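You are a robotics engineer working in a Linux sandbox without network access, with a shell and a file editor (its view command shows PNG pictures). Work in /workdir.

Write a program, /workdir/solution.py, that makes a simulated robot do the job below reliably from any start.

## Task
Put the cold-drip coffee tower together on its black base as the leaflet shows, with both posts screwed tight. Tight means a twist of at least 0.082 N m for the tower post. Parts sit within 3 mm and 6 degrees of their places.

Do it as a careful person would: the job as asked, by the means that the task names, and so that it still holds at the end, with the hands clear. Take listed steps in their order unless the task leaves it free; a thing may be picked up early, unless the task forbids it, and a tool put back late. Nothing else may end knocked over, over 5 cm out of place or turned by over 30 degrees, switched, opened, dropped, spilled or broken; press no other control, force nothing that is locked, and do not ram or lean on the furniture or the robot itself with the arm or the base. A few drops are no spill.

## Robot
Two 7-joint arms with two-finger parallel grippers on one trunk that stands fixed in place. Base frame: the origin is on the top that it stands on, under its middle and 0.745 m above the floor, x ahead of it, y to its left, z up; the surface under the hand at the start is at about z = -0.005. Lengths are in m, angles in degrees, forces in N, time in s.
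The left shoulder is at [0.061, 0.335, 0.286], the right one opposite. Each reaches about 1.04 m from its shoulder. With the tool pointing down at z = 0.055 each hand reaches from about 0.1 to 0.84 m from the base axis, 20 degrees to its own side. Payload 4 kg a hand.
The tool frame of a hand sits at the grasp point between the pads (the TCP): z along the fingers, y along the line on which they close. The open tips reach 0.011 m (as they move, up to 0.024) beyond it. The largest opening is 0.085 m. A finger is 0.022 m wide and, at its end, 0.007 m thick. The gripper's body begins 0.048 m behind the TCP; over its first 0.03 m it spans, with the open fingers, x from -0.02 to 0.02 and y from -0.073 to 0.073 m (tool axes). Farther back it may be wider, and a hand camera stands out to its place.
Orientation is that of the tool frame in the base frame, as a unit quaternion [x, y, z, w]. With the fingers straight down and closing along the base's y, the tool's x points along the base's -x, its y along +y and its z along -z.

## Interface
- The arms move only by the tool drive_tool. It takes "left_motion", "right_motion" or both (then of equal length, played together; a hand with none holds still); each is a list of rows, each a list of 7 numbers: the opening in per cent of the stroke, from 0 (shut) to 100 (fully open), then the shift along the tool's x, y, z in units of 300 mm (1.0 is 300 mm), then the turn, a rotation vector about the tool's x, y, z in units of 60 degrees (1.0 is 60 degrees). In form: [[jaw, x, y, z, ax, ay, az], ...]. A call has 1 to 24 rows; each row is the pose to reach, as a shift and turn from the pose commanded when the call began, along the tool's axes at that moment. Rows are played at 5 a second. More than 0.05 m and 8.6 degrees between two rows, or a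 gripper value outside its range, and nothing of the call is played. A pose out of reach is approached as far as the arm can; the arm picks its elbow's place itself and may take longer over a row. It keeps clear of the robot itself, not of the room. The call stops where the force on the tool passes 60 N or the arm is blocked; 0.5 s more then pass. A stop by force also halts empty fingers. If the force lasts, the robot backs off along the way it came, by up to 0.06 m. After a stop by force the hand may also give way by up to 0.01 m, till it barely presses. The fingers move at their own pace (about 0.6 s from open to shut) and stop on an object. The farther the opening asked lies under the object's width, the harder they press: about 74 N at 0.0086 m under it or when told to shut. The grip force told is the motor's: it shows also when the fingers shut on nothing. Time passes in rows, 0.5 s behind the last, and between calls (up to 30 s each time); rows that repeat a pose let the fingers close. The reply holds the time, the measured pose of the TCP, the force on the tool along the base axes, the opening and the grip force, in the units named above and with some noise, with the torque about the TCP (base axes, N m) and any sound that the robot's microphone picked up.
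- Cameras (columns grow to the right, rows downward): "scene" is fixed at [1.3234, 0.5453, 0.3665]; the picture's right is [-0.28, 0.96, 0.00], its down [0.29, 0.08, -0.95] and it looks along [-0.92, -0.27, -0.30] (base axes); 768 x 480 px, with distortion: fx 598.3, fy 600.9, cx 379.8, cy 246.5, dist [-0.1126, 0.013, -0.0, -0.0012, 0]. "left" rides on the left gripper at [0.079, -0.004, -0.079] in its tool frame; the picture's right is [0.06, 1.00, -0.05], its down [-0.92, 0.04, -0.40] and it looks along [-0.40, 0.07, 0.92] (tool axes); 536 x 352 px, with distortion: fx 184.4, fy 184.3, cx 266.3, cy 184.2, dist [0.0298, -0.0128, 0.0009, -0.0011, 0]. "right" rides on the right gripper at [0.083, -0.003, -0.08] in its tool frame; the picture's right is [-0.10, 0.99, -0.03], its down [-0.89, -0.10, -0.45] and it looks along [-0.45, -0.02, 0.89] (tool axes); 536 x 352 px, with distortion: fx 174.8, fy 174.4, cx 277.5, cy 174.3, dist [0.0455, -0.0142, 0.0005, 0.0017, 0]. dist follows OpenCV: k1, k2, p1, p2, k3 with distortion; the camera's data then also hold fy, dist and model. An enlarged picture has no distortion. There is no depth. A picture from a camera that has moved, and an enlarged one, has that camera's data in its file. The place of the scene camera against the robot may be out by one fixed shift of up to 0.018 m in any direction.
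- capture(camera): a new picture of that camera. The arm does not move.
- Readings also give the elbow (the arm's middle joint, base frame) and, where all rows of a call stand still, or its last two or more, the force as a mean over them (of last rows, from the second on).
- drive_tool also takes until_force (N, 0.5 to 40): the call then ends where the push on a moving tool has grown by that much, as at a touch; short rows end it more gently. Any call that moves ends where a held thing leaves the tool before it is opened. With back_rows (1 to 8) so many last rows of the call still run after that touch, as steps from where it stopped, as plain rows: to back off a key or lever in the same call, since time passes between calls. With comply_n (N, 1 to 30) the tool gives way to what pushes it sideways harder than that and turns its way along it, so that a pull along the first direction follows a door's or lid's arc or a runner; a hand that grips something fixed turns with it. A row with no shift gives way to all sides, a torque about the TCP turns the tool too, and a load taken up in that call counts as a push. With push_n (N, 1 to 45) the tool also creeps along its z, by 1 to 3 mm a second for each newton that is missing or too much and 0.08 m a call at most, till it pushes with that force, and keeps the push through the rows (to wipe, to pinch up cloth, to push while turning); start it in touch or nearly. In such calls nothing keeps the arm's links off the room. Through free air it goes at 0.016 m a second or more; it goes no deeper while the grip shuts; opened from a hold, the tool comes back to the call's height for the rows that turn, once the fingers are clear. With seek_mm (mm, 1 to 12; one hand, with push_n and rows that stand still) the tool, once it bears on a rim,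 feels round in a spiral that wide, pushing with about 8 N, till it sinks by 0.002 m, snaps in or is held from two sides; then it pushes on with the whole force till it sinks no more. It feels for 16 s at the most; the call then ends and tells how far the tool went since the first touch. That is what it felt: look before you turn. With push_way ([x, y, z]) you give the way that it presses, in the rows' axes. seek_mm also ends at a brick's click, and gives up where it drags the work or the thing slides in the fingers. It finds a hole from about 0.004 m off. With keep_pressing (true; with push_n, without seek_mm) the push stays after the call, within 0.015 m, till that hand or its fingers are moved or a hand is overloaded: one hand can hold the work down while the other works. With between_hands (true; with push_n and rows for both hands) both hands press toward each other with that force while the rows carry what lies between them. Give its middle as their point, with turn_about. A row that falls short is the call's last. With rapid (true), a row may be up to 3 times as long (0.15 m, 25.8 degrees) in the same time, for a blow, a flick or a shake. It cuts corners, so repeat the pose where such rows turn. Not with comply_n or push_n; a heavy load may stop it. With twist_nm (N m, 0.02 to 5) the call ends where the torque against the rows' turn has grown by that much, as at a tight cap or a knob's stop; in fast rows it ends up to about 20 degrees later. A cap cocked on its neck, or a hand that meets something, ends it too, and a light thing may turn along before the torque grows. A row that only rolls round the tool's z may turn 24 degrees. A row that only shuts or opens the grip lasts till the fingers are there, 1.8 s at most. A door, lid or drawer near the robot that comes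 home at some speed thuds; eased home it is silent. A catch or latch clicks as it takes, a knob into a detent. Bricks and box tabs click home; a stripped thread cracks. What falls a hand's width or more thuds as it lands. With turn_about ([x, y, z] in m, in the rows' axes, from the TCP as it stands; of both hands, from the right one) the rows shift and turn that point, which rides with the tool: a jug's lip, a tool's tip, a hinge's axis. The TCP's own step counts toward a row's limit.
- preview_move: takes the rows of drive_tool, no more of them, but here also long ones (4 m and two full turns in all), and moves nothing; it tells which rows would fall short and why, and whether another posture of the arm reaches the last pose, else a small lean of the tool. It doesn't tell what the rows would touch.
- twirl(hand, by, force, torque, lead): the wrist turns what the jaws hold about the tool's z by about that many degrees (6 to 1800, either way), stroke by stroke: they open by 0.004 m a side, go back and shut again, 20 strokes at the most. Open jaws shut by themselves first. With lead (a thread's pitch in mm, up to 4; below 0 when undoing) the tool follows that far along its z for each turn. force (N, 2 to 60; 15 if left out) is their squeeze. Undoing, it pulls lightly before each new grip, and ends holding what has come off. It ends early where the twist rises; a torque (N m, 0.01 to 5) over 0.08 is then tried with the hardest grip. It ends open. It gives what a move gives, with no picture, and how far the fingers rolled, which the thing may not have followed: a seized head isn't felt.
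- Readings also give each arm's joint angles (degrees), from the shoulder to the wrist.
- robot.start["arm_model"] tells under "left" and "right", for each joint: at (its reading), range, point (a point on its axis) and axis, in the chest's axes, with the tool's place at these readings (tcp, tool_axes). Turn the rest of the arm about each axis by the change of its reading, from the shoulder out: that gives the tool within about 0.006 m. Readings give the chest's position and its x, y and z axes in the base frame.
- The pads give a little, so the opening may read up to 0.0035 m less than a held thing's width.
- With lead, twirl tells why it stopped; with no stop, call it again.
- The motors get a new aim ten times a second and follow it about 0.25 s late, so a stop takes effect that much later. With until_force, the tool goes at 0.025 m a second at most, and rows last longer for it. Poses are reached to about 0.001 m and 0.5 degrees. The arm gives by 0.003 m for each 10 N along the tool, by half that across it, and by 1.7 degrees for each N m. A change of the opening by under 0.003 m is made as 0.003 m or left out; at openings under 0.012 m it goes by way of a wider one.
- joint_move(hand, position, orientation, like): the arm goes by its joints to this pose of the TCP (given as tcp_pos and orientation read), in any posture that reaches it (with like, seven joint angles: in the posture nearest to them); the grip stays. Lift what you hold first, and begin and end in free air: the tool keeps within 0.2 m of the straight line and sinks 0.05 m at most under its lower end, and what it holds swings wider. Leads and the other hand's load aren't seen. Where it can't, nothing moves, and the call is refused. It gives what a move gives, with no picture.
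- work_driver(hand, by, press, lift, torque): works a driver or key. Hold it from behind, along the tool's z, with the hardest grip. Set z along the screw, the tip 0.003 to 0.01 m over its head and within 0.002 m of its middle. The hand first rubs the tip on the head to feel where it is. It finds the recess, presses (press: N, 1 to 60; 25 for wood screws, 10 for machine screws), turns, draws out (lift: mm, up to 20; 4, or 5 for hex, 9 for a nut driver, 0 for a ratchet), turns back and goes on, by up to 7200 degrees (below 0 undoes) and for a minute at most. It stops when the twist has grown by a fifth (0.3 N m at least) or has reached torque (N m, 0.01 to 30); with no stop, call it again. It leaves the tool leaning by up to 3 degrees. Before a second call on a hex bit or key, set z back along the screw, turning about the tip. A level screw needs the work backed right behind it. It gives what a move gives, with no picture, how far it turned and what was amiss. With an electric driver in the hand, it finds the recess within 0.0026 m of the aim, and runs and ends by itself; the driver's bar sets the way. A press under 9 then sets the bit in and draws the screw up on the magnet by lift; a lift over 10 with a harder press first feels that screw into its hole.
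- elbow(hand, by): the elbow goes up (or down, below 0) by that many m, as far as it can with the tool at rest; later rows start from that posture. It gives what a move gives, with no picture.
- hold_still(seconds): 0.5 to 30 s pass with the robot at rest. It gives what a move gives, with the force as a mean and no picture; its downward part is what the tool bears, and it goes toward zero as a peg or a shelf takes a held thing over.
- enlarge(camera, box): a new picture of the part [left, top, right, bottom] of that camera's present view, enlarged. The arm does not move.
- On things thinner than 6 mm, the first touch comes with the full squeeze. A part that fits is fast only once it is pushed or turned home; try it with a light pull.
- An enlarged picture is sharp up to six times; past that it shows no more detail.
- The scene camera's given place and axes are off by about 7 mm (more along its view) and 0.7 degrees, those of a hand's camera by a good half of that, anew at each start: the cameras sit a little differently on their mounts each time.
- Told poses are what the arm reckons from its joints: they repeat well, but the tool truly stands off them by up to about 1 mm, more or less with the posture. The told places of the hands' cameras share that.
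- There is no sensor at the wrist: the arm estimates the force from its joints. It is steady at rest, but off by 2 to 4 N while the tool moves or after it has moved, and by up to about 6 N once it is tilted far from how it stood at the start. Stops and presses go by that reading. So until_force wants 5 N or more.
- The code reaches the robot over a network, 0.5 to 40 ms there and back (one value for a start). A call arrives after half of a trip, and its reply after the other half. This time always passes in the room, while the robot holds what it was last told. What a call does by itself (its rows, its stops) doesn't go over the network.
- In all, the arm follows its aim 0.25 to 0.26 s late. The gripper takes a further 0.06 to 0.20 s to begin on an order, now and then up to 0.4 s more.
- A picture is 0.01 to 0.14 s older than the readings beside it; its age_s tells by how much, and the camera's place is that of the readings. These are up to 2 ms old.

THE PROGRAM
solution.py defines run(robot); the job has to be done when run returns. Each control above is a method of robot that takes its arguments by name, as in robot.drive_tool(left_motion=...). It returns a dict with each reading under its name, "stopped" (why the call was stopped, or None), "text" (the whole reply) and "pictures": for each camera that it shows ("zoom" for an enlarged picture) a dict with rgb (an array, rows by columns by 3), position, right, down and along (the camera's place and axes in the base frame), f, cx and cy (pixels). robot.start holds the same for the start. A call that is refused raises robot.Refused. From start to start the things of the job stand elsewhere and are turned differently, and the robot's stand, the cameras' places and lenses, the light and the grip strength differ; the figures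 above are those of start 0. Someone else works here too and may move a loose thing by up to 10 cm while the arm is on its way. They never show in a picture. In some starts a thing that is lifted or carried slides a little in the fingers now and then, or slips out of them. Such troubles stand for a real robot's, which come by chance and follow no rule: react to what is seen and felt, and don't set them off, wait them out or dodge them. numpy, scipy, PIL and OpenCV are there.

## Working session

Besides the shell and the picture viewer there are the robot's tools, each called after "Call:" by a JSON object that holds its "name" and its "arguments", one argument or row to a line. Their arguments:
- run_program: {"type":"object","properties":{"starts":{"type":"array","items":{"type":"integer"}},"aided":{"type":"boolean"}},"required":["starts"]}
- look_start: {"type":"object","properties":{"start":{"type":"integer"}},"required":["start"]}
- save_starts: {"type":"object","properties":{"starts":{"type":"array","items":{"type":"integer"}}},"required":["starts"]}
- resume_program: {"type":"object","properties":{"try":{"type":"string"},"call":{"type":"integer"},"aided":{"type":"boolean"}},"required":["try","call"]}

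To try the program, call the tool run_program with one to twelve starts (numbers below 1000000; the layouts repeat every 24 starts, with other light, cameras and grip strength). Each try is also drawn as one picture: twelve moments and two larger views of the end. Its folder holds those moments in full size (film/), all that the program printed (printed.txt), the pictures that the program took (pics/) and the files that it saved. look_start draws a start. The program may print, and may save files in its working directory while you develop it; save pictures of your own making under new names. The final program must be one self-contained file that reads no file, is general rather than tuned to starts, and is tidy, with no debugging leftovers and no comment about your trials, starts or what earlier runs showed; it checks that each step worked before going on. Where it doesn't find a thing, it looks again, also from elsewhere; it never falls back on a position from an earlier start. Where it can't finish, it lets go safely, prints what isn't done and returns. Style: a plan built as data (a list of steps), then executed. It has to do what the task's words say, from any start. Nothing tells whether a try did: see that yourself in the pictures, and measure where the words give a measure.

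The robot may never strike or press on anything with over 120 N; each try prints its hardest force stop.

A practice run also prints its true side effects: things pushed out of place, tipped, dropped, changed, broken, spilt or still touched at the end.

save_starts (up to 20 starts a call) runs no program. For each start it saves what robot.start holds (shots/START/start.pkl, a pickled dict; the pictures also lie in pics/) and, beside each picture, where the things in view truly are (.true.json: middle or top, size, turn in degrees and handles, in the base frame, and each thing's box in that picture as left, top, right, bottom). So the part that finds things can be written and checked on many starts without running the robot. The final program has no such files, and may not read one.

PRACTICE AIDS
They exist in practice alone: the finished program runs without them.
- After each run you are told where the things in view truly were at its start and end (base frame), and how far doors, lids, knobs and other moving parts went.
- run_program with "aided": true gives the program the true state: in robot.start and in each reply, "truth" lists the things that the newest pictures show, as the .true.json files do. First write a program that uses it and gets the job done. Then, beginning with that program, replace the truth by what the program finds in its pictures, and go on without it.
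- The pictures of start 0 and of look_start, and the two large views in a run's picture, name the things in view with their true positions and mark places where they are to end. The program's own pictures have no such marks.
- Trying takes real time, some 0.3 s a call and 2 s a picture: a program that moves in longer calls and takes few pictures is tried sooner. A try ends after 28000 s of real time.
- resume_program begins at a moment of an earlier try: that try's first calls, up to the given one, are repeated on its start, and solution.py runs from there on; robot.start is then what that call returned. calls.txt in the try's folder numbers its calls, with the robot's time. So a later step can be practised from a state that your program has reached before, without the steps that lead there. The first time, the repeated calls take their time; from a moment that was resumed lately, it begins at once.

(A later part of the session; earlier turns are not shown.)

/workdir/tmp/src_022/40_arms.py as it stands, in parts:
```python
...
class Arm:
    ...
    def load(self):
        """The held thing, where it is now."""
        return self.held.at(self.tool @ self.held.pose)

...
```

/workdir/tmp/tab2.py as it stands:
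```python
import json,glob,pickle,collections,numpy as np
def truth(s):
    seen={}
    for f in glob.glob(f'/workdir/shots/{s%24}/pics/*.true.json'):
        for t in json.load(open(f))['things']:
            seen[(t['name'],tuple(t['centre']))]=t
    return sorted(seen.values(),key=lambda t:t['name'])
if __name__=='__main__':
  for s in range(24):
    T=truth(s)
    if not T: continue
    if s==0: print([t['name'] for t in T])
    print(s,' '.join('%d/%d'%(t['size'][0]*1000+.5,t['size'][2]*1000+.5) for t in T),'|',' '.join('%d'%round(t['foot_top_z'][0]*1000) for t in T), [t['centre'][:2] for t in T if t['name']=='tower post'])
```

```bash
cd /workdir && cat tmp/mk.py tmp/story.sh tmp/jj.py tmp/t9.py tmp/ed.py tmp/stock.py tmp/topple.py tmp/drops.py; ls tmp runs | head -150
```

```text
"""python tmp/mk.py [until=STEP] [run=NNN_startS step=STEP] [final]"""
import sys,glob,pickle,zlib,base64,numpy as np
o=dict(a.split('=') if '=' in a else (a,1) for a in sys.argv[1:])
src=''.join(open(f).read() for f in sorted(glob.glob('/workdir/src/[0-9]*.py')))
if 'final' in o:
    import re
    open('/workdir/solution.py','w').write(re.sub(r'(?m)^ *note\(.*\n','',src)); sys.exit()
ck=None
if 'run' in o:
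    f=open(glob.glob('/workdir/runs/%s/rec.pkl'%o['run'])[0],'rb')
    while 1:
        r=pickle.load(f)
        if r[0]=='start': st=r[1]
        if r[0]=='state' and r[1]==o['step']: break
    for p in st['pictures'].values(): p['rgb']=np.zeros_like(p['rgb'])
    ck=base64.b64encode(zlib.compress(pickle.dumps((st,r[2])))).decode(); print('resume at call',r[2]['call'])
extra=open(o['extra']).read() if 'extra' in o else ''
open('/workdir/solution.py','w').write(src+'\nCKPT=%r\nUNTIL=%r\n'%(ck,o.get('until'))+extra+open('/workdir/tmp/dev_main.py').read())
#!/bin/bash
# story.sh RUN : short story of the troubles
grep -E "DROP|TROUBLE|WRONG|GIVEN|DISPLACED|aside|set down|is there|DONE|Traceback|Error" /workdir/runs/$1/log.txt | sed -e 's/ (practice)//' -e 's/it has slipped out of the fingers/slip/' -e 's/array//g' -e 's/ [0-9]*s [0-9]*r\]/]/' | grep -v "TROUBLE.*slip$" | awk '/DONE/{if(!t)next; t=0; print; next}{t=1; print}' | cut -c1-150
from cmds import *
from stock import *
run,h,a,b=sys.argv[1],sys.argv[2],int(sys.argv[3]),int(sys.argv[4])
st=pickle.load(open(f'/workdir/runs/{run}/rec.pkl','rb'))[1]; arm=Rig(RR(st)).arms[h]; last=None
if a==0: print(np.round(st['arm_model'][h]['range']).tolist())
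for n,name,k,r in parse(run):
    if a<=n<=b and (k.get('hand')==h or h+'_motion' in k):
        arm.read(r); j,e,sp=arm.posture(arm.tool)
        if last is None or abs(arm.joints-last).max()>12 or name!='drive_tool':
            print(n,name[:5],k.get(h+'_motion',[k.get('by','')])[0],np.round(arm.tool[:3,3],2),np.round(arm.joints).astype(int),np.round(j).astype(int),'dz %.0f'%((arm.elbow-e)[2]/MM),str(r.get('stopped') or '')[:60]); last=arm.joints
from cmds import *
from stock import *
for run in ('022_start19','022_start7','021_start16'):
    st=pickle.load(open(f'/workdir/runs/{run}/rec.pkl','rb'))[1]; rig=Rig(RR(st)); E={1:[],-1:[]}; prev=st; c=0
    for n,name,k,r in parse(run):
        if 'left_tcp_pos' not in r: continue
        for h,arm in rig.arms.items():
            arm.read(r); a,l,t,b,s,nod,roll=arm.joints
            for sg in E:
                T=(shift(*arm.shoulder) @ turn("z", -arm.sense * a) @ turn("y", l) @ shift(z=UPPER_ARM)@turn('z',sg*arm.sense*t) @ turn("y", b) @ shift(z=FOREARM) @ turn("z", arm.sense * s) @ turn("y", nod) @ shift(z=HAND) @ turn("z", arm.sense * roll + 180))
                E[sg].append(abs(step_between(T,arm.tool))/([MM]*3+[DEG]*3))
        if name=='joint_move' and c<5:
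            c+=1; h=k['hand']; print(n,'dt %.1f'%(r['t']-prev['t']),np.round(np.subtract(r[h+'_joint angles'],prev[h+'_joint angles'])),'left',np.round(np.subtract(r[h+'_joint angles'],k['like'])),np.round((np.array(r[h+'_tcp_pos'])-k['position'])/MM,1))
        prev=r
    print({s:np.max(e,0) for s,e in E.items()})
def sub(path,*pairs):
    p='/workdir/src/'+path if not path.startswith('/') else path
    import glob
    p=glob.glob(p+'*')[0]; s=open(p).read()
    for a,b in zip(pairs[::2],pairs[1::2]):
        if isinstance(a,tuple):
            assert s.count(a[0])==1,(a[0],s.count(a[0])); i=s.index(a[0]); j=s.index(a[1],i+len(a[0])) if a[1] else len(s); s=s[:i]+b+s[j:]
        else:
            assert s.count(a)==1,(a,s.count(a)); s=s.replace(a,b)
    open(p,'w').write(s)
from rec import *
import lib
class RR:
    class Refused(Exception): pass
    def __init__(s,st): s.start=st
def put(a,T): a.tool=a.aim=T; a.elbow=a.posture(T)[1]
def load(R,d):
    B=Bench(Rig(RR(R.start))); B.fixed=[Thing(*t) for t in d['fixed']]; B.loose=[Thing(*t) for t in d['loose']]; B.built={k:Thing(*t) for k,t in d['built'].items()}
    B.base=B.fixed[0]; vars(B).update(d['more'])
    for k,c in B.rig.cameras.items(): c.fix=d['fix'][k]
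    for a in B.rig.arms.values(): put(a,a.home)
    return B
def restock(run,k):
    R=Rec(run); d=R.stocks[k]; B=load(R,d); cams={}; P=[R.pic(r,cams) for r in d['pics']]
    B.take_stock(P,[next(s for s in PLAN if s.name==h) if isinstance(h,str) else min((s for s in PLAN if s.kind==h[0]),key=lambda s:norm(B.seat(s).pose[:3,3]-h[1][:3,3])) for h in d['hints']]); return B,P
def reply(R,n):
    txt=open(R.dir+'/replies.txt').read().split('\n[%d] '%n)[1].split('\n')[1]; rep={}
    for item in txt.split(' | '):
        if ': ' in item:
            k,v=item.strip().split(': ',1)
            try: rep[k]=eval(v)
            except: rep[k]=v
    return rep
def crops(R,k,at,size=200,scale=0.6,things=()):
    cams={}; ims=[]
    for p in [R.pic(r,cams) for r in R.stocks[k]['pics']]:
        if p.shows(np.array([at])).all(): ims.append(draw(p,things,crop=Thing('base',shift(*at),scale*MM),size=size))
    return ims
# ===== practice: lay parts on their side or upside down before their step =====
P_TOP = 0.45
_D = dict(rng=None, used=set())
def _topple_places(self, thing):
    bench, mat, rng = self.bench, self.bench.mat, _D['rng']
    spots = apply(mat.pose, grid(np.arange(-360, 361, 40), np.arange(-120, 121, 40), mat.shape.top + 4) * mat.scale)
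    others = [o for o in bench.things(thing) if o is not mat]
    gaps = clearance(np.c_[spots + 10 * MM * UP, np.full(len(spots), min(thing.extent, 0.06) + 8 * MM)][:, None], others, -1)
    places = []
    for lean in ([110, 100] if thing.shape.top < 35 and thing.kind != 'knob' else [85, 65] if thing.kind != 'post' else [85, 60, 30]):
        tilted = [thing.at(turn("y", way)) for way in (lean, -lean)]
        poses = np.concatenate([turn("z", np.arange(0, 360, 10)) @ shift(*-p.middle[:2], -p.skin(None)[:, 2].min()) @ p.pose for p in tilted])
        for k in rng.permutation(np.flatnonzero(gaps > 0))[:6]:
            ps = shift(*spots[k]) @ poses
            ps = ps[clearance(carried(ps, np.pad(thing.shape.skin[:150] * thing.scale, ((0, 0), (0, 1)))), others, -1) > 8 * MM]
            if len(ps): places.append((ps, (110 - lean) / 8))
    return places
_carry0 = Builder.carry_out
def _carry1(self, step):
    if _D['rng'] is None: _D['rng'] = np.random.default_rng()
    if self.attempt >= 4:
        gone = {step.name}
        for s in list(PLAN):
            if s.name in gone or gone & set(s.guides): gone.add(s.name); PLAN.remove(s)
        return note('GIVEN UP', gone)
    p = P_TOP.get(step.kind, 0) if isinstance(P_TOP, dict) else P_TOP * (0.6 if step.kind in ('post', 'knob') else 1)
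    first = step.name not in _D['used']; _D['used'].add(step.name)
    if first and SHAPES[step.kind].round and step.kind != 'cork pad' and _D['rng'].random() < p:
        choice = self.best_choice([t for t in self.bench.loose if t.kind == step.kind and t.axis[2] > 0.9], lambda t: _topple_places(self, t), 0.06)
        if choice:
            try: self.pick(choice)
            except Trouble: _D['used'].discard(step.name); raise
            arm = choice.arm
            self.bench.travel(arm, shift(z=40 * MM) @ choice.seat @ choice.grasp.pose); self.lower(arm, choice.seat, 0, 3.3 * MM)
            note('DROP', step.kind, np.round(arm.load.middle / MM), round(angle(arm.load.axis, UP)))
            self.let_go(arm)
            raise Trouble('it has slipped out of the fingers (practice)')
    _carry0(self, step); note('DONE', step.action, step.name)
Builder.carry_out = _carry1
# ===== practice: let go of parts in mid-carry, to exercise the recovery =====
P_DROP = 0.55
_D = dict(left=None, rng=None, used=set())
_pick = Builder.pick
def _pick2(self, choice):
    if _D['rng'] is None: _D['rng'] = np.random.default_rng()
    _D['left'] = None
    if _S['tag'] not in _D['used']:
        _D['used'].add(_S['tag'])
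        p = P_DROP.get(choice.thing.kind, 0) if isinstance(P_DROP, dict) else P_DROP
        if _D['rng'].random() < p * (0.6 if choice.thing.kind in ('post', 'knob') else 1): _D['left'] = _D['rng'].uniform(3, 38)
    _pick(self, choice)
Builder.pick = _pick2
_follow = Arm.follow
def _follow2(self, poses, **options):
    if not self.held or _D['left'] is None or options:
        return _follow(self, poses, **options)
    if _D['left'] >= len(poses):
        _D['left'] -= len(poses) + 2.5
        return _follow(self, poses)
    k = int(max(0, _D['left'])); _D['left'] = None
    if k > 19:
        _follow(self, poses[:k - 19]); poses = poses[k - 19:]; k = 19
    units = np.r_[[0.3] * 3, [60 * DEG] * 3]
    rows = [[float(100 * (self.opening if i < k else self.width + 3 * MM) / STROKE)] + (step_between(np.eye(4), inv(self.aim) @ p) / units).tolist() for i, p in enumerate(poses[:k + 3])]
    note('DROP', self.held.kind, np.round(self.held.at(poses[k] @ self.held.pose).middle / MM), 'base', np.round(_S['bench'].base.middle / MM))
    self.rig.call('drive_tool', **{self.name + '_motion': rows})
    self.aim, self.held = self.tool, None
    self.grip(self.opening + 13 * MM)
    raise Trouble('it has slipped out of the fingers (practice)')
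Arm.follow = _follow2
_carry0 = Builder.carry_out
def _carry1(self, step):
    if self.attempt >= 5:
        gone = {step.name}
        for s in list(PLAN):
            if s.name in gone or gone & set(s.guides): gone.add(s.name); PLAN.remove(s)
        return note('GIVEN UP', gone)
    _carry0(self, step); note('DONE', step.action, step.name)
Builder.carry_out = _carry1
runs:
003_start5
004_start5
005_start11
005_start7
006_start7
007_start10
007_start20
008_start0
008_start15
009_start10
009_start17
009_start18
009_start19
009_start2
009_start20
009_start22
009_start3
010_start18
010_start2
010_start3
011_start18
012_start18
013_start3
014_start2
015_start2
016_start2
017_start0
017_start18
017_start2
017_start20
017_start3
018_start0
018_start1
018_start10
018_start18
018_start2
018_start20
018_start3
018_start5
019_start1
020_start1
021_start12
021_start13
021_start14
021_start15
021_start16
021_start17
021_start19
021_start22
021_start6
021_start7
021_start8
021_start9
022_start17
022_start19
022_start22
022_start6
022_start7
022_start9

tmp:
a.png
a11.png
a7.png
b.png
b11.png
b7.png
base.py
bench0.pkl
bench10.pkl
bench15.pkl
bench17.pkl
bench18.pkl
bench19.pkl
bench2.pkl
bench20.pkl
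bench22.pkl
bench3.pkl
cache.py
cal.py
cal0.pkl
cal10.pkl
cal15.pkl
cal17.pkl
cal18.pkl
cal19.pkl
cal2.pkl
cal20.pkl
cal22.pkl
cal3.pkl
cal_018_start0.pkl
cal_018_start1.pkl
cal_018_start10.pkl
cal_018_start18.pkl
cal_018_start2.pkl
cal_018_start20.pkl
cal_018_start3.pkl
cal_018_start5.pkl
cal_021_start12.pkl
cal_021_start13.pkl
cal_021_start14.pkl
cal_021_start15.pkl
cal_021_start16.pkl
cal_021_start17.pkl
cal_021_start19.pkl
cal_021_start22.pkl
cal_021_start6.pkl
cal_021_start7.pkl
cal_021_start8.pkl
cal_021_start9.pkl
cmds.py
conf.py
conf0.pkl
conf1.pkl
conf2.py
dbg.py
det0.pkl
det1.pkl
dev.py
dev_main.py
drops.py
dump.py
ed.py
harvest.py
inst.py
inst_018_start1.pkl
inst_018_start10.pkl
inst_018_start18.pkl
inst_018_start2.pkl
inst_018_start20.pkl
inst_018_start3.pkl
inst_018_start5.pkl
inst_021_start12.pkl
inst_021_start13.pkl
inst_021_start14.pkl
inst_021_start15.pkl
inst_021_start16.pkl
j3.py
jj.py
kin.py
lib.py
main_survey.py
mk.py
models.py
mont.py
o0
o1
p1.txt
plan.py
```

```bash
cd /workdir && cat tmp/dev_main.py tmp/cmds.py tmp/lib.py tmp/rec.py; for r in 6 17; do echo == $r; bash tmp/story.sh 022_start$r | tail -32; done
```

```text
# ===== development harness =====
import pickle as _pk, time as _tm, base64 as _b64, traceback as _tb, zlib as _zl
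np.set_printoptions(precision=2, suppress=True, linewidth=200)
_S = dict(n=0, t=0.0, log=None, rec=None, pics={}, t0=_tm.time(), on=False, bench=None, tag='')
def note(*a):
    print('[%d %.0fs %.0fr]' % (_S['n'], _S['t'], _tm.time() - _S['t0']), *[('%.2f' % x if isinstance(x, (float, np.floating)) else x) for x in a], file=_S['log'], flush=True)
def _th(t): return ('G', [_th(x) for x in t.things], t.pose) if isinstance(t, Group) else (t.kind, t.pose.copy(), t.scale)
def _put(*a): _pk.dump(a, _S['rec']); _S['rec'].flush()
def _pid(p):
    if not hasattr(p, '_id'):
        p._id = len(_S['pics']); _S['pics'][p._id] = 1
        _put('pic', p._id, dict(camera=p.camera.name, told=p.told, f=p.f, centre=p.centre, png=cv2.imencode('.png', p.rgb)[1].tobytes(), covered=np.packbits(p.covered), blockers=p.blockers, mount=p.camera.mount, call=_S['n']))
    return p._id, p.camera.fix.copy(), p.nudge.copy()
_fit = fit
def fit(thing, pictures, shifts, turns, frame=None, others=(), doubt=0.3 * MM, starts=10, most=300):
    f = _fit(thing, pictures, shifts, turns, frame, others, doubt, starts, most)
    if _S['on']:
        import sys
        who = sys._getframe(1).f_code.co_name
        k = 1
        while who in ('<genexpr>', '<listcomp>', 'best_of'): k += 1; who = sys._getframe(k).f_code.co_name
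        _put('fit', dict(call=_S['n'], who=who, step=_S['tag'], thing=_th(thing), pics=[_pid(p) for p in pictures], shifts=shifts, turns=turns, frame=frame, others=[_th(o) for o in others], doubt=doubt, starts=starts, most=most, out=_th(f.thing), score=f.score, seen=f.seen))
    return f
def _state(b):
    return dict(call=_S['n'], fixed=[_th(t) for t in b.fixed], loose=[_th(t) for t in b.loose], built={k: _th(t) for k, t in b.built.items()},
                more={k: v for k, v in vars(b).items() if k in ('floor', 'mat_colour', 'clutter')},
                fix={k: c.fix for k, c in b.rig.cameras.items()}, opening={k: a.opening for k, a in b.rig.arms.items()})
_study = Bench.study
def _study2(self, pictures, fingers):
    _put('survey', [_pid(p) for p in pictures], [_pid(p) for p in fingers], _th(self.base))
    _study(self, pictures, fingers)
Bench.study = _study2
_stock = Bench.take_stock
def _stock2(self, pictures, hints):
    _put('stock', dict(_state(self), pics=[_pid(p) for p in pictures], hints=[h.name for h in hints], truth=_truth()))
    _S['on'] = False
    try: _stock(self, pictures, hints)
    finally: _S['on'] = True
    for t in _truth():
        k = _NAMES.get(t['name']); own = [o for o in self.loose + list(self.built.values()) if o.kind == k]
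        o = min(own, key=lambda o: norm(o.middle - t['centre']), default=None)
        tilt = min(t['tilt'], 180 - t['tilt']) if k in TWO_SIDED else t['tilt']
        if k and (o is None or norm(o.middle - t['centre']) > 4 * MM or abs(angle(o.axis, UP) - tilt) > 6): note('WRONG', k, t['centre'], t['tilt'], o and (np.round(o.middle / MM), round(angle(o.axis, UP))))
_NAMES={'cork pad':'cork pad','coffee tamper':'tamper','small carafe':'carafe','funnel top':'funnel','dark tower shelf':'dark shelf','pale tower shelf':'pale shelf','brewing cup':'cup','filter basket':'basket','water spreader':'spreader','post knob':'knob','drip valve':'valve','water flask':'flask','flask lid':'lid','tower post':'post'}
_TR = []
def _truth():
    out = []
    for n, things in _TR[::-1]:
        if n < _S.get('rev', 0): break
        for t in things:
            if 'centre' in t and not any(o['name'] == t['name'] and norm(np.subtract(o['centre'], t['centre'])) < 0.004 for o in out): out.append(t)
    return out
_review = Bench.review
def _review2(self, *a):
    _S['rev'] = _S['n'] + 1; _review(self, *a)
Bench.review = _review2
Bench.take_stock = _stock2
_survey = Bench.survey
def _survey2(b):
    _S['bench'] = b
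    if CKPT is None or _S['on']:
        _survey(b)
    else:
        d = _S['ck']
        b.fixed = [Thing(*t) for t in d['fixed']]; b.loose = [Thing(*t) for t in d['loose']]; b.built = {k: Thing(*t) for k, t in d['built'].items()}
        b.base = b.fixed[0]; vars(b).update(d['more'])
        for k, c in b.rig.cameras.items(): c.fix = d['fix'][k]
        for k, a in b.rig.arms.items(): a.opening = d['opening'][k]
        b.rig.call('hold_still', seconds=0.5)
        for a in b.rig.arms.values(): a.aim = a.tool
    _S['on'] = True
    note('scale', b.base.scale / MM * 100)
Bench.survey = _survey2
_carry = Builder.carry_out
class _Done(BaseException): pass
def _carry2(self, step):
    tag = step.name if step.action == 'put' else 'tighten ' + step.name
    if CKPT is not None and not _S['tag'] and tag != _S['ck']['step']: return self.done.append(step)
    _S['tag'] = tag; _put('state', tag, dict(_state(self.bench), step=tag))
    if tag == UNTIL: raise _Done()
    return _carry(self, step)
Builder.carry_out = _carry2
class _Robot:
    def __init__(s, r, start): s.r, s.start, s.Refused = r, start, r.Refused
    def __getattr__(s, name):
        def call(**k):
            out = getattr(s.r, name)(**k); _S['n'] += 1; _S['t'] = out.get('t', _S['t'])
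            if name == 'enlarge' and out.get('truth'):
                tr = out['truth']; _TR.append((_S['n'], tr['things'] if isinstance(tr, dict) else tr))
            if name != 'enlarge':
                print('[%d]' % _S['n'], name, {a: (len(b), np.round(np.multiply(b[-1], [0.85, 300, 300, 300, 60, 60, 60]), 2).tolist()) if a.endswith('motion') else b for a, b in k.items()}, '\n   ', out['text'].replace('\n', ' | '), file=_S['txt'], flush=True)
            return out
        return call
_run = run
def run(robot):
    _S.update(log=open('log.txt', 'w'), txt=open('replies.txt', 'w'), rec=open('rec.pkl', 'wb'), t0=_tm.time())
    start = robot.start
    if CKPT is not None:
        start, _S['ck'] = _pk.loads(_zl.decompress(_b64.b64decode(CKPT))); _S['n'] = _S['ck']['call']
    _put('start', start)
    try: _run(_Robot(robot, start))
    except _Done: pass
    except Exception:
        note(_tb.format_exc()); print(_S['tag'], _tb.format_exc().splitlines()[-1])
    print('calls %d sim %.0fs real %.0fs' % (_S['n'], _S['t'], _tm.time() - _S['t0']))
from lib import *
import re,ast
def parse(run):
    L=open(glob.glob(f'/workdir/runs/{run}/replies.txt')[0]).read().split('\n'); out=[]
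    for a,b in zip(L[::2],L[1::2]):
        m=re.match(r'\[(\d+)\] (\w+) (.*)',a); k=eval(m[3].replace('np.float64','')); r={}
        for it in b.strip().split(' | '):
            n,_,v=it.partition(': ')
            try: r[n]=ast.literal_eval(v)
            except Exception: r[n]=v
        out.append((int(m[1]),m[2],k,r))
    return out
if __name__=='__main__':
    C={}
    for n,name,k,r in parse(sys.argv[1]):
        h=k.get('hand') or ('left' if 'left_motion' in k else 'right'); M=pose(Rotation.from_quat(r[h+'_orientation']).as_matrix(),r[h+'_tcp_pos']); row=''
        if name=='joint_move': C[h]=pose(Rotation.from_quat(k['orientation']).as_matrix(),k['position'])
        elif name=='drive_tool' and h in C and 'stopped' not in r:
            row=np.array(k[h+'_motion'][1][1:]); C[h]=C[h]@nudged(np.eye(4),row*([MM]*3+[DEG]*3))
        else: C[h]=M
        if int(sys.argv[2])<=n<=int(sys.argv[3]): print(n,h[0],name[:5],r['t'],np.round(row,1) if len(row) else '','err',step_between(C[h],M)/([MM]*3+[DEG]*3),r[h+'_joint angles'],'S'*('stopped' in r))
import os,sys,glob,json,pickle,time
os.environ.setdefault('OMP_NUM_THREADS','1'); os.environ.setdefault('OPENBLAS_NUM_THREADS','1')
sys.path.insert(0,'/workdir/tmp')
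from mont import mont
from tab2 import truth
from dev import load, rect
for _f in sorted(glob.glob('/workdir/src/[0-8]*.py')): exec(compile(open(_f).read(),_f,'exec'))
np.set_printoptions(precision=2,suppress=True,linewidth=160)
NAMES={'cork pad':'cork pad','coffee tamper':'tamper','small carafe':'carafe','funnel top':'funnel','dark tower shelf':'dark shelf','pale tower shelf':'pale shelf','brewing cup':'cup','filter basket':'basket','water spreader':'spreader','post knob':'knob','drip valve':'valve','water flask':'flask','flask lid':'lid','tower post':'post','base':'base'}
class Cam:
    def __init__(s,name): s.name=name; s.arm=name!='scene'; s.fix=np.eye(4); s.doubt=[10]*3+[0.7]*3 if name=='scene' else [3]*3+[0.4]*3
def true_things(s,scale):
    out=[]
    for t in truth(s):
        k=NAMES[t['name']]; th=Thing(k,shift(*t['centre'])@turn('z',t['yaw'])@shift(*(-SHAPES[k].middle*scale)),scale); th.tilt=t['tilt']; out.append(th)
    return out
def draw(pic,things,zoom=1,crop=None,others=(),gamma=0.7,most=400,size=None):
    im=(255*(pic.rgb[:,:,::-1]/255.)**gamma).astype(np.uint8); o=np.zeros(2)
    if crop is not None:
        u=pic.pixels(crop.skin()); c=(u.min(0)+u.max(0))/2; h=(u.max(0)-u.min(0)).max()*0.6+4
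        zoom=(size or 300)/(2*h); o=c-h; W=H=size or 300
    else: W,H=(pic.size*zoom).astype(int)
    im=cv2.warpAffine(im,np.array([[zoom,0,-o[0]*zoom],[0,zoom,-o[1]*zoom]]),(W,H),flags=cv2.INTER_CUBIC)
    for t in things:
        P,T,w=t.outline(pic.eye,most); sh=pic.shows(P,[x for x in others if x is not t])
        for u,ww,s_ in zip((pic.pixels(P)-o)*zoom,w,sh):
            if 0<=u[0]<W-1 and 0<=u[1]<H-1 and s_: cv2.circle(im,(int(u[0]*16),int(u[1]*16)),12,(0,255,0) if ww==1 else (255,0,255),-1,cv2.LINE_8,4)
    return im
SC={int(k):v*MM for k,v in json.load(open('/workdir/tmp/scales.json')).items()}
def refine(kind,build,par,inst,widths=(2,1.5,1,0.7,0.5,0.35,0.3,0.25,0.25),prior=1.5,up=True):
    """inst: list of [thing, pictures, others]"""
    from scipy.spatial import cKDTree
    names=list(par); x0=np.array([par[n] for n in names],float)+np.random.rand(len(names))*3e-3; x=x0.copy(); n=len(x)
    mk=lambda x:build(**dict(zip(names,x)))
    for w in widths:
        SHAPES[kind]=sh=mk(x); tree=cKDTree(sh.edges[:,:3])
        keep=Shape._distance_field; Shape._distance_field=lambda s:None
        D=np.array([(mk(x+1e-6*e).edges[:,:3]-sh.edges[:,:3])/1e-6 for e in np.eye(n)]); Shape._distance_field=keep
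        size=n+6*len(inst)+2*sum(len(i[1]) for i in inst); H=np.zeros((size,size)); g=np.zeros(size)
        H[range(n),range(n)]+=prior**-2; g[:n]-=(x-x0)*prior**-2; c=n+6*len(inst); sc=[]
        for k,I in enumerate(inst):
            I[0]=th=Thing(kind,I[0].pose,I[0].scale); i6=np.arange(n+6*k,n+6*k+6)
            H[i6,i6]+=np.r_[[3*MM]*3,[(0.01 if up else 1)*DEG]*2,2*DEG]**-2.
            for p in I[1]:
                t=trace(th,p,3*w*MM,I[2],1500); ii=np.r_[np.arange(n),i6,c,c+1]; H[[c,c+1],[c,c+1]]+=(0.15*MM)**-2; c+=2
                if t is None: continue
                idx=tree.query(within(th.pose,t.points)/th.scale)[1]
                J=np.c_[np.einsum('pni,ni->np',D[:,idx],t.normals@th.pose[:3,:3])*th.scale,levers(t.normals,t.points-th.pose[:3,3]),t.across]
                wd=np.hypot(w*MM,0.6*t.depth)[:,None]
                a=t.strength*np.exp(-0.5*(t.offsets/wd)**2); sc.append(a.max(1)@t.weight/t.weight.sum()); a=a**2; a/=a.sum(1,keepdims=True)+0.02; a*=(200*t.weight/((0.2*MM)**2+(0.6*t.depth)**2))[:,None]
                H[np.ix_(ii,ii)]+=(J.T*a.sum(1))@J; g[ii]+=J.T@(a*t.offsets).sum(1)
        d=np.linalg.solve(H,g); x+=d[:n]
        for k,I in enumerate(inst): I[0].pose=nudged(I[0].pose,d[n+6*k:n+6*k+6])
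    SHAPES[kind]=mk(x)
    for I in inst: I[0]=Thing(kind,I[0].pose,I[0].scale)
    sd=np.sqrt(np.diag(inv(H)))[:n]
    print(kind,'score %.2f'%np.mean(sc),len(sc),', '.join('%s=%.2f%s'%(a,b,'?' if e>0.25 else '') for a,b,e in zip(names,x,sd)))
    par.update(zip(names,x))
def unpic(d,cams):
    rgb=cv2.imdecode(np.frombuffer(d['png'],np.uint8),1); T=d['told']
    c=cams.setdefault(d['camera'],Cam(d['camera'])); c.mount=d['mount']
    p=Picture(c,dict(right=T[:3,0],down=T[:3,1],along=T[:3,2],position=T[:3,3],f=d['f'],cx=d['centre'][0],cy=d['centre'][1],rgb=rgb,covered=np.unpackbits(d['covered'])[:rgb.shape[0]*rgb.shape[1]].reshape(rgb.shape[:2])>0),d['blockers'])
    p.d={k:v for k,v in d.items() if k not in('png','covered')}; p.tag=d.get('tag'); return p
def survey(s):
    f=sorted(glob.glob(f'/workdir/runs/*_start{s}/survey.pkl'))[-1]; cams={}
    return [unpic(d,cams) for d in pickle.load(open(f,'rb'))],cams
def six(T): return step_between(np.eye(4),T)/([MM]*3+[DEG]*3)
class FakeRobot:
    class Refused(Exception): pass
    def __init__(s,n): s.start=pickle.load(open(f'/workdir/shots/{n}/start.pkl','rb'))
def start_pics(s):
    rig=Rig(FakeRobot(s)); out=[]
    for n,c in rig.cameras.items():
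        d=dict(c.lens); K=np.array([[d['f'],0,d['cx']],[0,d['fy'],d['cy']],[0,0,1]]); K2=K.copy(); K2[1,1]=d['f']
        d['rgb']=cv2.undistort(d['rgb'],K,d['dist'],None,K2); out.append(Picture(c,d,c.blockers()))
    return out
ALL=[s for s in range(24) if s!=4]
QUIET=[False]
def note(*a):
    if not QUIET[0]: print(*[('%.2f'%x if isinstance(x,(float,np.floating)) else x) for x in a])
from lib import *
import copy
def un(t): return Group([un(x) for x in t[1]],t[2]) if t[0]=='G' else Thing(*t)
class Rec:
    def __init__(s,run):
        s.dir=sorted(glob.glob(f'/workdir/runs/{run}'))[-1]; f=open(s.dir+'/rec.pkl','rb'); s.raw={}; s.fits=[]; s.states={}; s.cache={}; s.stocks=[]
        while 1:
            try: r=pickle.load(f)
            except Exception: break
            if r[0]=='pic': s.raw[r[1]]=r[2]
            elif r[0]=='fit': s.fits.append(r[1])
            elif r[0]=='state': s.states[r[1]]=r[2]
            elif r[0]=='stock': s.stocks.append(r[1])
            elif r[0]=='start': s.start=r[1]
            elif r[0]=='survey': s.survey=r[1:]
    def pic(s,ref,cams=None):
        p=unpic(s.raw[ref[0]],{} if cams is None else cams); p.camera.fix=ref[1]; p.nudge=ref[2]; return p
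    def args(s,f): return dict(thing=un(f['thing']),pictures=[s.pic(r) for r in f['pics']],others=[un(o) for o in f['others']],**{k:f[k] for k in('shifts','turns','frame','doubt','starts','most')})
    def show(s,f,width=520,lines=True):
        out=[]
        for r in f['pics']:
            p=s.pic(r); im=draw(p,[un(f['out'])] if lines else [],width/p.size[0],others=[un(o) for o in f['others']],most=900)
            cv2.putText(im,'%d %s %s %.2f'%(f['call'],f['step'],f['who'],f['score']),(4,14),0,0.45,(0,255,255),1); out.append(im)
        return out
def tile(ims,cols,name='/workdir/tmp/a.png'):
    H=max(i.shape[0] for i in ims); W=max(i.shape[1] for i in ims); rows=-(-len(ims)//cols); M=np.zeros((rows*H,cols*W,3),np.uint8)
    for k,i in enumerate(ims): M[k//cols*H:k//cols*H+i.shape[0],k%cols*W:k%cols*W+i.shape[1]]=i
    cv2.imwrite(name,M)
if __name__=='__main__':
    R=Rec(sys.argv[1]); who=sys.argv[2].split(','); calls=[int(a) for a in sys.argv[3:]]
    ims=[im for f in R.fits if f['call'] in calls and (f['who'] in who or who==['all']) for im in R.show(f,int(os.environ.get('W',520)),not os.environ.get('RAW'))]
    tile(ims,int(os.environ.get('C',3)))
== 6
[1932] knob aside right -89.30 18.14
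[1943]   set down [551.  59.  14.] 90.00
[2050] knob aside left 88.47 18.26
[2061]   set down [530.  57.  14.] 90.00
[2171] knob aside left 86.97 18.22
[2182]   set down [530.  57.  14.] 90.00
[2289] knob aside left 87.22 18.25
[2300]   set down [530.  57.  14.] 90.00
[2410] knob aside left 88.66 18.26
[2421]   set down [530.  57.  14.] 90.00
[2534] TROUBLE put the second knob there is no way to take it
[2634] knob aside right -99.46 19.22
[2646]   set down [363.  92.  14.] 90.00
[2760] knob aside right -101.52 19.56
[2771]   set down [363.  92.  14.] 90.00
[2886] knob aside left -89.58 19.63
[2896]   set down [552.  45.  14.] 90.00
[3011] knob aside right -100.01 19.33
[3022]   set down [363.  92.  14.] 90.00
[3134] TROUBLE put the second knob there is no way to take it
[3237] knob aside left 88.83 21.54
[3249]   set down [530.  57.  14.] 90.00
[3358] knob aside left 88.56 20.52
[3368]   set down [530.  57.  14.] 90.00
[3473] knob aside right 125.52 22.07
[3484]   set down [548.  40.  14.] 90.00
[3592] knob aside right -86.96 19.65
[3604]   set down [551.  59.  14.] 90.00
[3716] TROUBLE put the second knob there is no way to take it
[3817] GIVEN UP {'second knob'}
[3850] DONE put flask
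[3983] WRONG knob [0.541, 0.052, 0.014] 87 (([382., -19., 260.]), 0)
== 17
[1014] TROUBLE look over the bench joint_move was refused: it found no way there; nothing moved
[1117] knob aside left -90.24 18.35
[1131]   set down [575.  85.  14.] 90.00
[1240] knob aside left -90.80 18.08
[1251]   set down [575.  85.  14.] 90.00
[1353] knob aside left -90.12 18.08
[1363]   set down [576.  87.  14.] 90.00
[1469] knob aside left -91.72 18.06
[1479]   set down [575.  85.  14.] 90.00
[1587] TROUBLE put the second knob there is no way to take it
[1683] knob aside right -90.87 19.79
[1694]   set down [377. 124.  14.] 90.00
[1805] WRONG knob [0.369, 0.111, 0.015] 90 (([370., 112.,  15.]), 96)
[1805] knob aside right -96.13 19.15
[1819]   set down [379. 122.  14.] 90.00
[1926] knob aside right -116.00 20.54
[1937]   set down [350.  95.  14.] 90.00
[2045] knob aside left 104.67 20.53
[2056]   set down [581.  71.  14.] 90.00
[2165] TROUBLE put the second knob there is no way to take it
[2267] knob aside right -99.95 21.85
[2279]   set down [379. 122.  14.] 90.00
[2389] knob aside left -115.35 20.65
[2400]   set down [540. 105.  14.] 90.00
[2500] knob aside right 97.97 20.44
[2512]   set down [554.  83.  14.] 90.00
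[2613] knob aside left 99.13 21.48
[2624]   set down [552.  96.  14.] 90.00
[2727] TROUBLE put the second knob there is no way to take it
[2822] GIVEN UP {'second knob'}
[2852] DONE put flask
[2982] WRONG knob [0.564, 0.092, 0.015] 87 (([402.,   9., 268.]), 0)
```

```bash
cd /workdir && python -c "
import pickle,numpy as np
np.set_printoptions(precision=4,suppress=True)
st=pickle.load(open('runs/022_start19/rec.pkl','rb'))[1]
for h in ('left','right'):
  m=st['arm_model'][h]
  for k,v in m.items(): print(h,k,np.array(v).tolist())
"; grep -h "refused" runs/02[12]*/log.txt | cut -c1-330 | sort | uniq -c | sort -rn | head
```

```text
left at [115.03, -26.16, 74.04, 97.76, 25.06, 89.84, 137.25]
left range [[-175.0, 175.0], [-126.0, 126.0], [-175.0, 175.0], [2.0, 145.0], [-175.0, 175.0], [-117.0, 117.0], [-175.0, 175.0]]
left point [[0.06, 0.33, -0.1283], [0.0649, 0.3277, 0.0], [0.1099, 0.4091, 0.1889], [0.1452, 0.4888, 0.3804], [0.2944, 0.3432, 0.3829], [0.3721, 0.2711, 0.3828], [0.3722, 0.2708, 0.2153]]
left axis [[0.0, 0.0, -1.0], [0.9061, -0.4231, 0.0], [0.1865, 0.3994, 0.8976], [0.6143, 0.6656, -0.4238], [0.7345, -0.6786, -0.0011], [0.6786, 0.7345, -0.0002], [0.0011, -0.0013, -1.0]]
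left slides [False, False, False, False, False, False, False]
left tcp [0.3723, 0.2706, 0.0733]
left tool_axes [[-1.0, -0.0003, -0.0011], [-0.0003, 1.0, -0.0013], [0.0011, -0.0013, -1.0]]
right at [20.78, 22.53, -18.53, 71.86, 7.02, 86.67, 141.64]
right range [[-175.0, 175.0], [-126.0, 126.0], [-175.0, 175.0], [2.0, 145.0], [-175.0, 175.0], [-117.0, 117.0], [-175.0, 175.0]]
right point [[0.06, -0.33, -0.1283], [0.0619, -0.335, 0.0], [0.1395, -0.3124, 0.1944], [0.211, -0.2788, 0.3895], [0.3702, -0.1446, 0.3782], [0.453, -0.0788, 0.3721], [0.453, -0.0786, 0.2046]]
right axis [[0.0, 0.0, 1.0], [-0.3548, 0.935, 0.0], [-0.3583, -0.136, -0.9237], [-0.6109, 0.7823, 0.1218], [-0.7825, -0.62, 0.0577], [-0.621, 0.7838, -0.0002], [-0.0004, -0.0001, 1.0]]
right slides [False, False, False, False, False, False, False]
right tcp [0.453, -0.0786, 0.0626]
right tool_axes [[-1.0, -0.0006, -0.0004], [-0.0006, 1.0, 0.0001], [0.0004, 0.0001, -1.0]]
      1 [806 1041s 1779r] TROUBLE look over the bench joint_move was refused: it found no way there; nothing moved
      1 [718 975s 1709r] TROUBLE look over the bench joint_move was refused: it found no way there; nothing moved
      1 [610 908s 1628r] TROUBLE look over the bench joint_move was refused: it found no way there; nothing moved
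      1 [556 927s 1770r] TROUBLE look over the bench joint_move was refused: it found no way there; nothing moved
      1 [525 846s 1564r] TROUBLE look over the bench joint_move was refused: it found no way there; nothing moved
      1 [436 782s 1496r] TROUBLE look over the bench joint_move was refused: it found no way there; nothing moved
      1 [283 447s 962r] TROUBLE look over the bench joint_move was refused: it found no way there; nothing moved
      1 [257 425s 940r] TROUBLE look over the bench joint_move was refused: it found no way there; nothing moved
      1 [254 417s 935r] TROUBLE look over the bench drive_tool was refused: row 1 steps farther than a row can; nothing moved
      1 [230 402s 918r] TROUBLE look over the bench joint_move was refused: it found no way there; nothing moved
```

```bash
cd /workdir && cat src/25_kit*; grep -n "def rests" -A22 src/20_shapes*; grep -n "def walls" -A14 src/20_shapes*; bash tmp/story.sh 022_start6 | head -50; bash tmp/story.sh 022_start17 | head -30
```

```text
POST_X, POST_Y = 66.0, -25.0
TAMPER_X, TAMPER_Y = -60.0, 40.0
MAT_Z, TABLE_Z = -20.0, -28.0
STUD = Shape([(0, 0), (2.95, 0), (2.95, 12.9), (2, 13.9), (0, 13.9)])
SHAPES = {
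    "base": Shape([(0, MAT_Z), (3, MAT_Z), (3, -2.2), (0.8, 0), (0, 0)], stretch=(91.8, 66.8),
                  extras=[(ring(30, 32.85, 3.9, 0.9), 0, POST_Y), (ring(20.95, 23.85, 5.9, 0.9), TAMPER_X, TAMPER_Y),
                          (STUD, -POST_X, POST_Y), (STUD, POST_X, POST_Y)]),
    "post": Shape([(0, 16), (3.2, 16), (3.2, 0), (9.6, 0), (9.6, 115), (6.65, 115), (6.65, 230), (3.9, 230),
                   (3.9, 254.4), (2.6, 256), (0, 256)], marks=[(9.7, 13)]),
    "cork pad": Shape([(0, 0), (27.9, 0), (28.9, 1), (28.9, 13), (27.9, 14), (0, 14)]),
    "tamper": Shape([(0, 0), (19, 0), (20, 1), (20, 8), (7.9, 8), (7.9, 30), (13.9, 36), (13.9, 50), (9, 56),
                     (0, 56)]),
    "carafe": Shape([(0, 0), (26, 0), (26.9, 1.2), (26.9, 68), (24.4, 68), (24.4, 4), (0, 4)], clear=True),
    "funnel": Shape([(5, 0), (20.9, 0), (22.7, 1.6), (22.7, 8), (27.9, 8), (27.9, 20), (23.9, 20), (5, 4), (5, 0),
                     (20.9, 0)]),
    "dark shelf": slab(172, 56, 8, 10.5, bores=[(-POST_X, 7), (0, 16.6), (POST_X, 7)]),
    "cup": Shape([(0, 0), (16, 0), (16, 15.3), (27, 15.3), (27, 66), (25, 66), (25, 17.7), (0, 17.7)],
                 marks=[(27.2, 19.5), (27.2, 31.4)], clear=True),
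    "basket": Shape([(0, 0), (21.5, 0), (23.5, 2), (23.5, 40), (28, 40), (28, 52), (23, 52), (22, 2.5), (0, 2.5)]),
    "spreader": Shape([(0, 0), (18.5, 0), (20.5, 2), (20.5, 8), (26.9, 8), (26.9, 17), (25.9, 18), (0, 18)]),
    "pale shelf": slab(172, 56, 8, 10.5, bores=[(-POST_X, 4.1), (0, 16.5), (POST_X, 4.1)]),
    "valve": Shape([(0, 0), (2, 0), (6, 11), (8.9, 11), (8.9, 18), (5, 18), (5, 22), (14.5, 22), (15.8, 23),
                    (15.8, 30), (20.9, 30), (20.9, 50), (11.1, 50), (11, 33), (0, 33)]),
    "knob": Shape([(0, 19), (4.2, 19), (4.2, 0), (10.9, 0), (10.9, 17.7), (10, 22.5), (5.9, 27), (0, 27)]),
    "flask": Shape([(0, 0), (10.5, 0), (10.5, 17), (28, 17), (28, 85), (25.7, 85), (25.7, 20.3), (0, 20.3)],
                   marks=[(28.2, 32.2 + 14 * k + edge) for k in range(4) for edge in (-1.2, 1.2)], clear=True),
    "lid": Shape([(0, 0), (22.1, 0), (24, 1.8), (24, 8), (28.9, 8), (28.9, 12), (26.9, 14), (9.9, 14), (9.9, 28),
                  (7, 31), (0, 31)]),
    "shade": slab(172, 56, 115, 10.5),
    "mat": slab(859, 339, 8, 0.5),
    "leaflet": slab(415, 297, 3, 0.5),
    "stand": ring(10.8, 16.8, 39.4),
    "sleeve": ring(16.6, 22.9, 33),
    "collar": ring(11.2, 19.9, 19),
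    "stick": slab(10, 71, 11.5, 0.5),
    "pads": Wires([[(10.7, y, -26.5), (10.7, y, 8)] for y in (42.87, 44.4, 49.52)]
                  + [[(-11.2, 42.87, -26.5), (-11.2, 42.87, 8)], [(-8, 42.87, 10.9), (8, 42.87, 10.9)],
                     [(-11.2, 42.87, -26.54), (10.7, 42.87, -26.54)], [(9.3, 42.87, 9.5), (9.3, 49.52, 9.5)],
                     [(10.7, 42.87, -26.54), (10.7, 49.52, -26.54)]]),
}
HOLDERS = [("mat", 0, 30, TABLE_Z), ("stand", 200, -85, MAT_Z), ("stand", 290, -85, MAT_Z),
           ("collar", -250, -60, MAT_Z), ("sleeve", -330, 45, MAT_Z),
           ("stick", 228, 40, MAT_Z), ("stick", 312, 40, MAT_Z), ("stick", 228, 150, MAT_Z), ("stick", 312, 150, MAT_Z)]
TWO_SIDED = ("cork pad", "dark shelf", "pale shelf")
# Brightness and redness of each part, as logarithms against the mat.
LOOKS = {"post": (-0.93, 0.37), "cork pad": (0.11, 0.38), "tamper": (-1.2, 0.55), "carafe": (-0.8, 0.45),
         "funnel": (-1.9, 0.38), "dark shelf": (-0.86, 0.49), "cup": (-0.2, 0.1), "basket": (-0.4, 0.15),
         "spreader": (0.3, 0.16), "pale shelf": (0.19, 0.28), "valve": (-1.1, 0.36), "knob": (-1.0, 0.6),
         "flask": (-0.3, 0.1), "lid": (-0.97, 0.51)}


92:    def rests(self):
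93-        """The tilts about x at which the shape may lie on level ground."""
94-        half = self.profile + (self.stretch[1], 0)
95-        hull = cv2.convexHull(np.vstack([half, half * (-1, 1)]).astype(np.float32))[:, 0].astype(float)
96-        tilts = [np.arctan2(side[1], side[0]) / DEG for side in np.roll(hull, -1, axis=0) - hull
97-                 if side[1] >= 0 and norm(side) > 12.5]
98-        return list({round(tilt / 15): tilt for tilt in tilts if tilt > 30}.values())
99-
100-    def walls(self):
101-        """Places (radius, height) spread over the upright outer walls."""
102-        return [(r, z) for (r, low), (out, high) in zip(self.profile, self.profile[1:]) if r == out and high >= low + 3
103-                for z in np.linspace(low, high, 2 * int((high - low) / 18) + 3)[1::2]]
104-
105-    def outline(self, eye, most):
106-        """Up to most edge points that show from eye: points, tangents, weights."""
107-        edges = self.edges
108-        sight = eye - edges[:, :3]
109-        a, b = dot(sight, edges[:, 6:9]) > 0, dot(sight, edges[:, 9:12]) > 0
110-        weight = np.where(a != b, 1.0, 0.5 * edges[:, 12] * (a | self.clear))
111-        shown = np.flatnonzero(weight)
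112-        shown = shown[np.argsort(np.arange(len(shown)) * 0.618034 % 1)[:most * 3 // 2]]
113-        if not self.clear:
114-            steps = np.geomspace(1, min(2 * self.extent, 80), 28)[:, None, None]
100:    def walls(self):
101-        """Places (radius, height) spread over the upright outer walls."""
102-        return [(r, z) for (r, low), (out, high) in zip(self.profile, self.profile[1:]) if r == out and high >= low + 3
103-                for z in np.linspace(low, high, 2 * int((high - low) / 18) + 3)[1::2]]
104-
105-    def outline(self, eye, most):
106-        """Up to most edge points that show from eye: points, tangents, weights."""
107-        edges = self.edges
108-        sight = eye - edges[:, :3]
109-        a, b = dot(sight, edges[:, 6:9]) > 0, dot(sight, edges[:, 9:12]) > 0
110-        weight = np.where(a != b, 1.0, 0.5 * edges[:, 12] * (a | self.clear))
111-        shown = np.flatnonzero(weight)
112-        shown = shown[np.argsort(np.arange(len(shown)) * 0.618034 % 1)[:most * 3 // 2]]
113-        if not self.clear:
114-            steps = np.geomspace(1, min(2 * self.extent, 80), 28)[:, None, None]
[551] DROP carafe [ 613. -352.   35.] 85
[556] TROUBLE look over the bench joint_move was refused: it found no way there; nothing moved
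[636] TROUBLE look over the bench the arm does not reach there
[760] TROUBLE put the carafe the arm does not reach there
[761]   set down [541.  51.   3.] 0.00
[904] DONE put carafe
[921] DROP funnel [594.  -4.  35.] 110
[1061] DONE put funnel
[1150] DROP basket [541.  53.  34.] 85
[1298] DONE put basket
[1314] DROP spreader [620. -31.  34.] 110
[1426] spreader aside left 239.90 18.67
[1439]   set down [546.  58.  26.] 76.00
[1578] DONE put spreader
[1665] DROP knob [ 749. -221.   18.] 85
[1806] DONE put first knob
[1806] knob aside right -75.38 18.14
[1817]   set down [551.  59.  14.] 90.00
[1932] knob aside right -89.30 18.14
[1943]   set down [551.  59.  14.] 90.00
[2050] knob aside left 88.47 18.26
[2061]   set down [530.  57.  14.] 90.00
[2171] knob aside left 86.97 18.22
[2182]   set down [530.  57.  14.] 90.00
[2289] knob aside left 87.22 18.25
[2300]   set down [530.  57.  14.] 90.00
[2410] knob aside left 88.66 18.26
[2421]   set down [530.  57.  14.] 90.00
[2534] TROUBLE put the second knob there is no way to take it
[2634] knob aside right -99.46 19.22
[2646]   set down [363.  92.  14.] 90.00
[2760] knob aside right -101.52 19.56
[2771]   set down [363.  92.  14.] 90.00
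[2886] knob aside left -89.58 19.63
[2896]   set down [552.  45.  14.] 90.00
[3011] knob aside right -100.01 19.33
[3022]   set down [363.  92.  14.] 90.00
[3134] TROUBLE put the second knob there is no way to take it
[3237] knob aside left 88.83 21.54
[3249]   set down [530.  57.  14.] 90.00
[3358] knob aside left 88.56 20.52
[3368]   set down [530.  57.  14.] 90.00
[3473] knob aside right 125.52 22.07
[3484]   set down [548.  40.  14.] 90.00
[3592] knob aside right -86.96 19.65
[3604]   set down [551.  59.  14.] 90.00
[3716] TROUBLE put the second knob there is no way to take it
[3817] GIVEN UP {'second knob'}
[3850] DONE put flask
[3983] WRONG knob [0.541, 0.052, 0.014] 87 (([382., -19., 260.]), 0)
[274] DROP tamper [650.  11.  29.] 85
[417] DONE put tamper
[430] DROP carafe [649.  10.  36.] 85
[569] DONE put carafe
[748] DROP spreader [ 687. -291.   34.] 100
[884] DONE put spreader
[1009] DROP knob [624. -18.  19.] 85
[1014] TROUBLE look over the bench joint_move was refused: it found no way there; nothing moved
[1117] knob aside left -90.24 18.35
[1131]   set down [575.  85.  14.] 90.00
[1240] knob aside left -90.80 18.08
[1251]   set down [575.  85.  14.] 90.00
[1353] knob aside left -90.12 18.08
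[1363]   set down [576.  87.  14.] 90.00
[1469] knob aside left -91.72 18.06
[1479]   set down [575.  85.  14.] 90.00
[1587] TROUBLE put the second knob there is no way to take it
[1683] knob aside right -90.87 19.79
[1694]   set down [377. 124.  14.] 90.00
[1805] WRONG knob [0.369, 0.111, 0.015] 90 (([370., 112.,  15.]), 96)
[1805] knob aside right -96.13 19.15
[1819]   set down [379. 122.  14.] 90.00
[1926] knob aside right -116.00 20.54
[1937]   set down [350.  95.  14.] 90.00
[2045] knob aside left 104.67 20.53
[2056]   set down [581.  71.  14.] 90.00
[2165] TROUBLE put the second knob there is no way to take it
[2267] knob aside right -99.95 21.85
[2279]   set down [379. 122.  14.] 90.00
[2389] knob aside left -115.35 20.65
```

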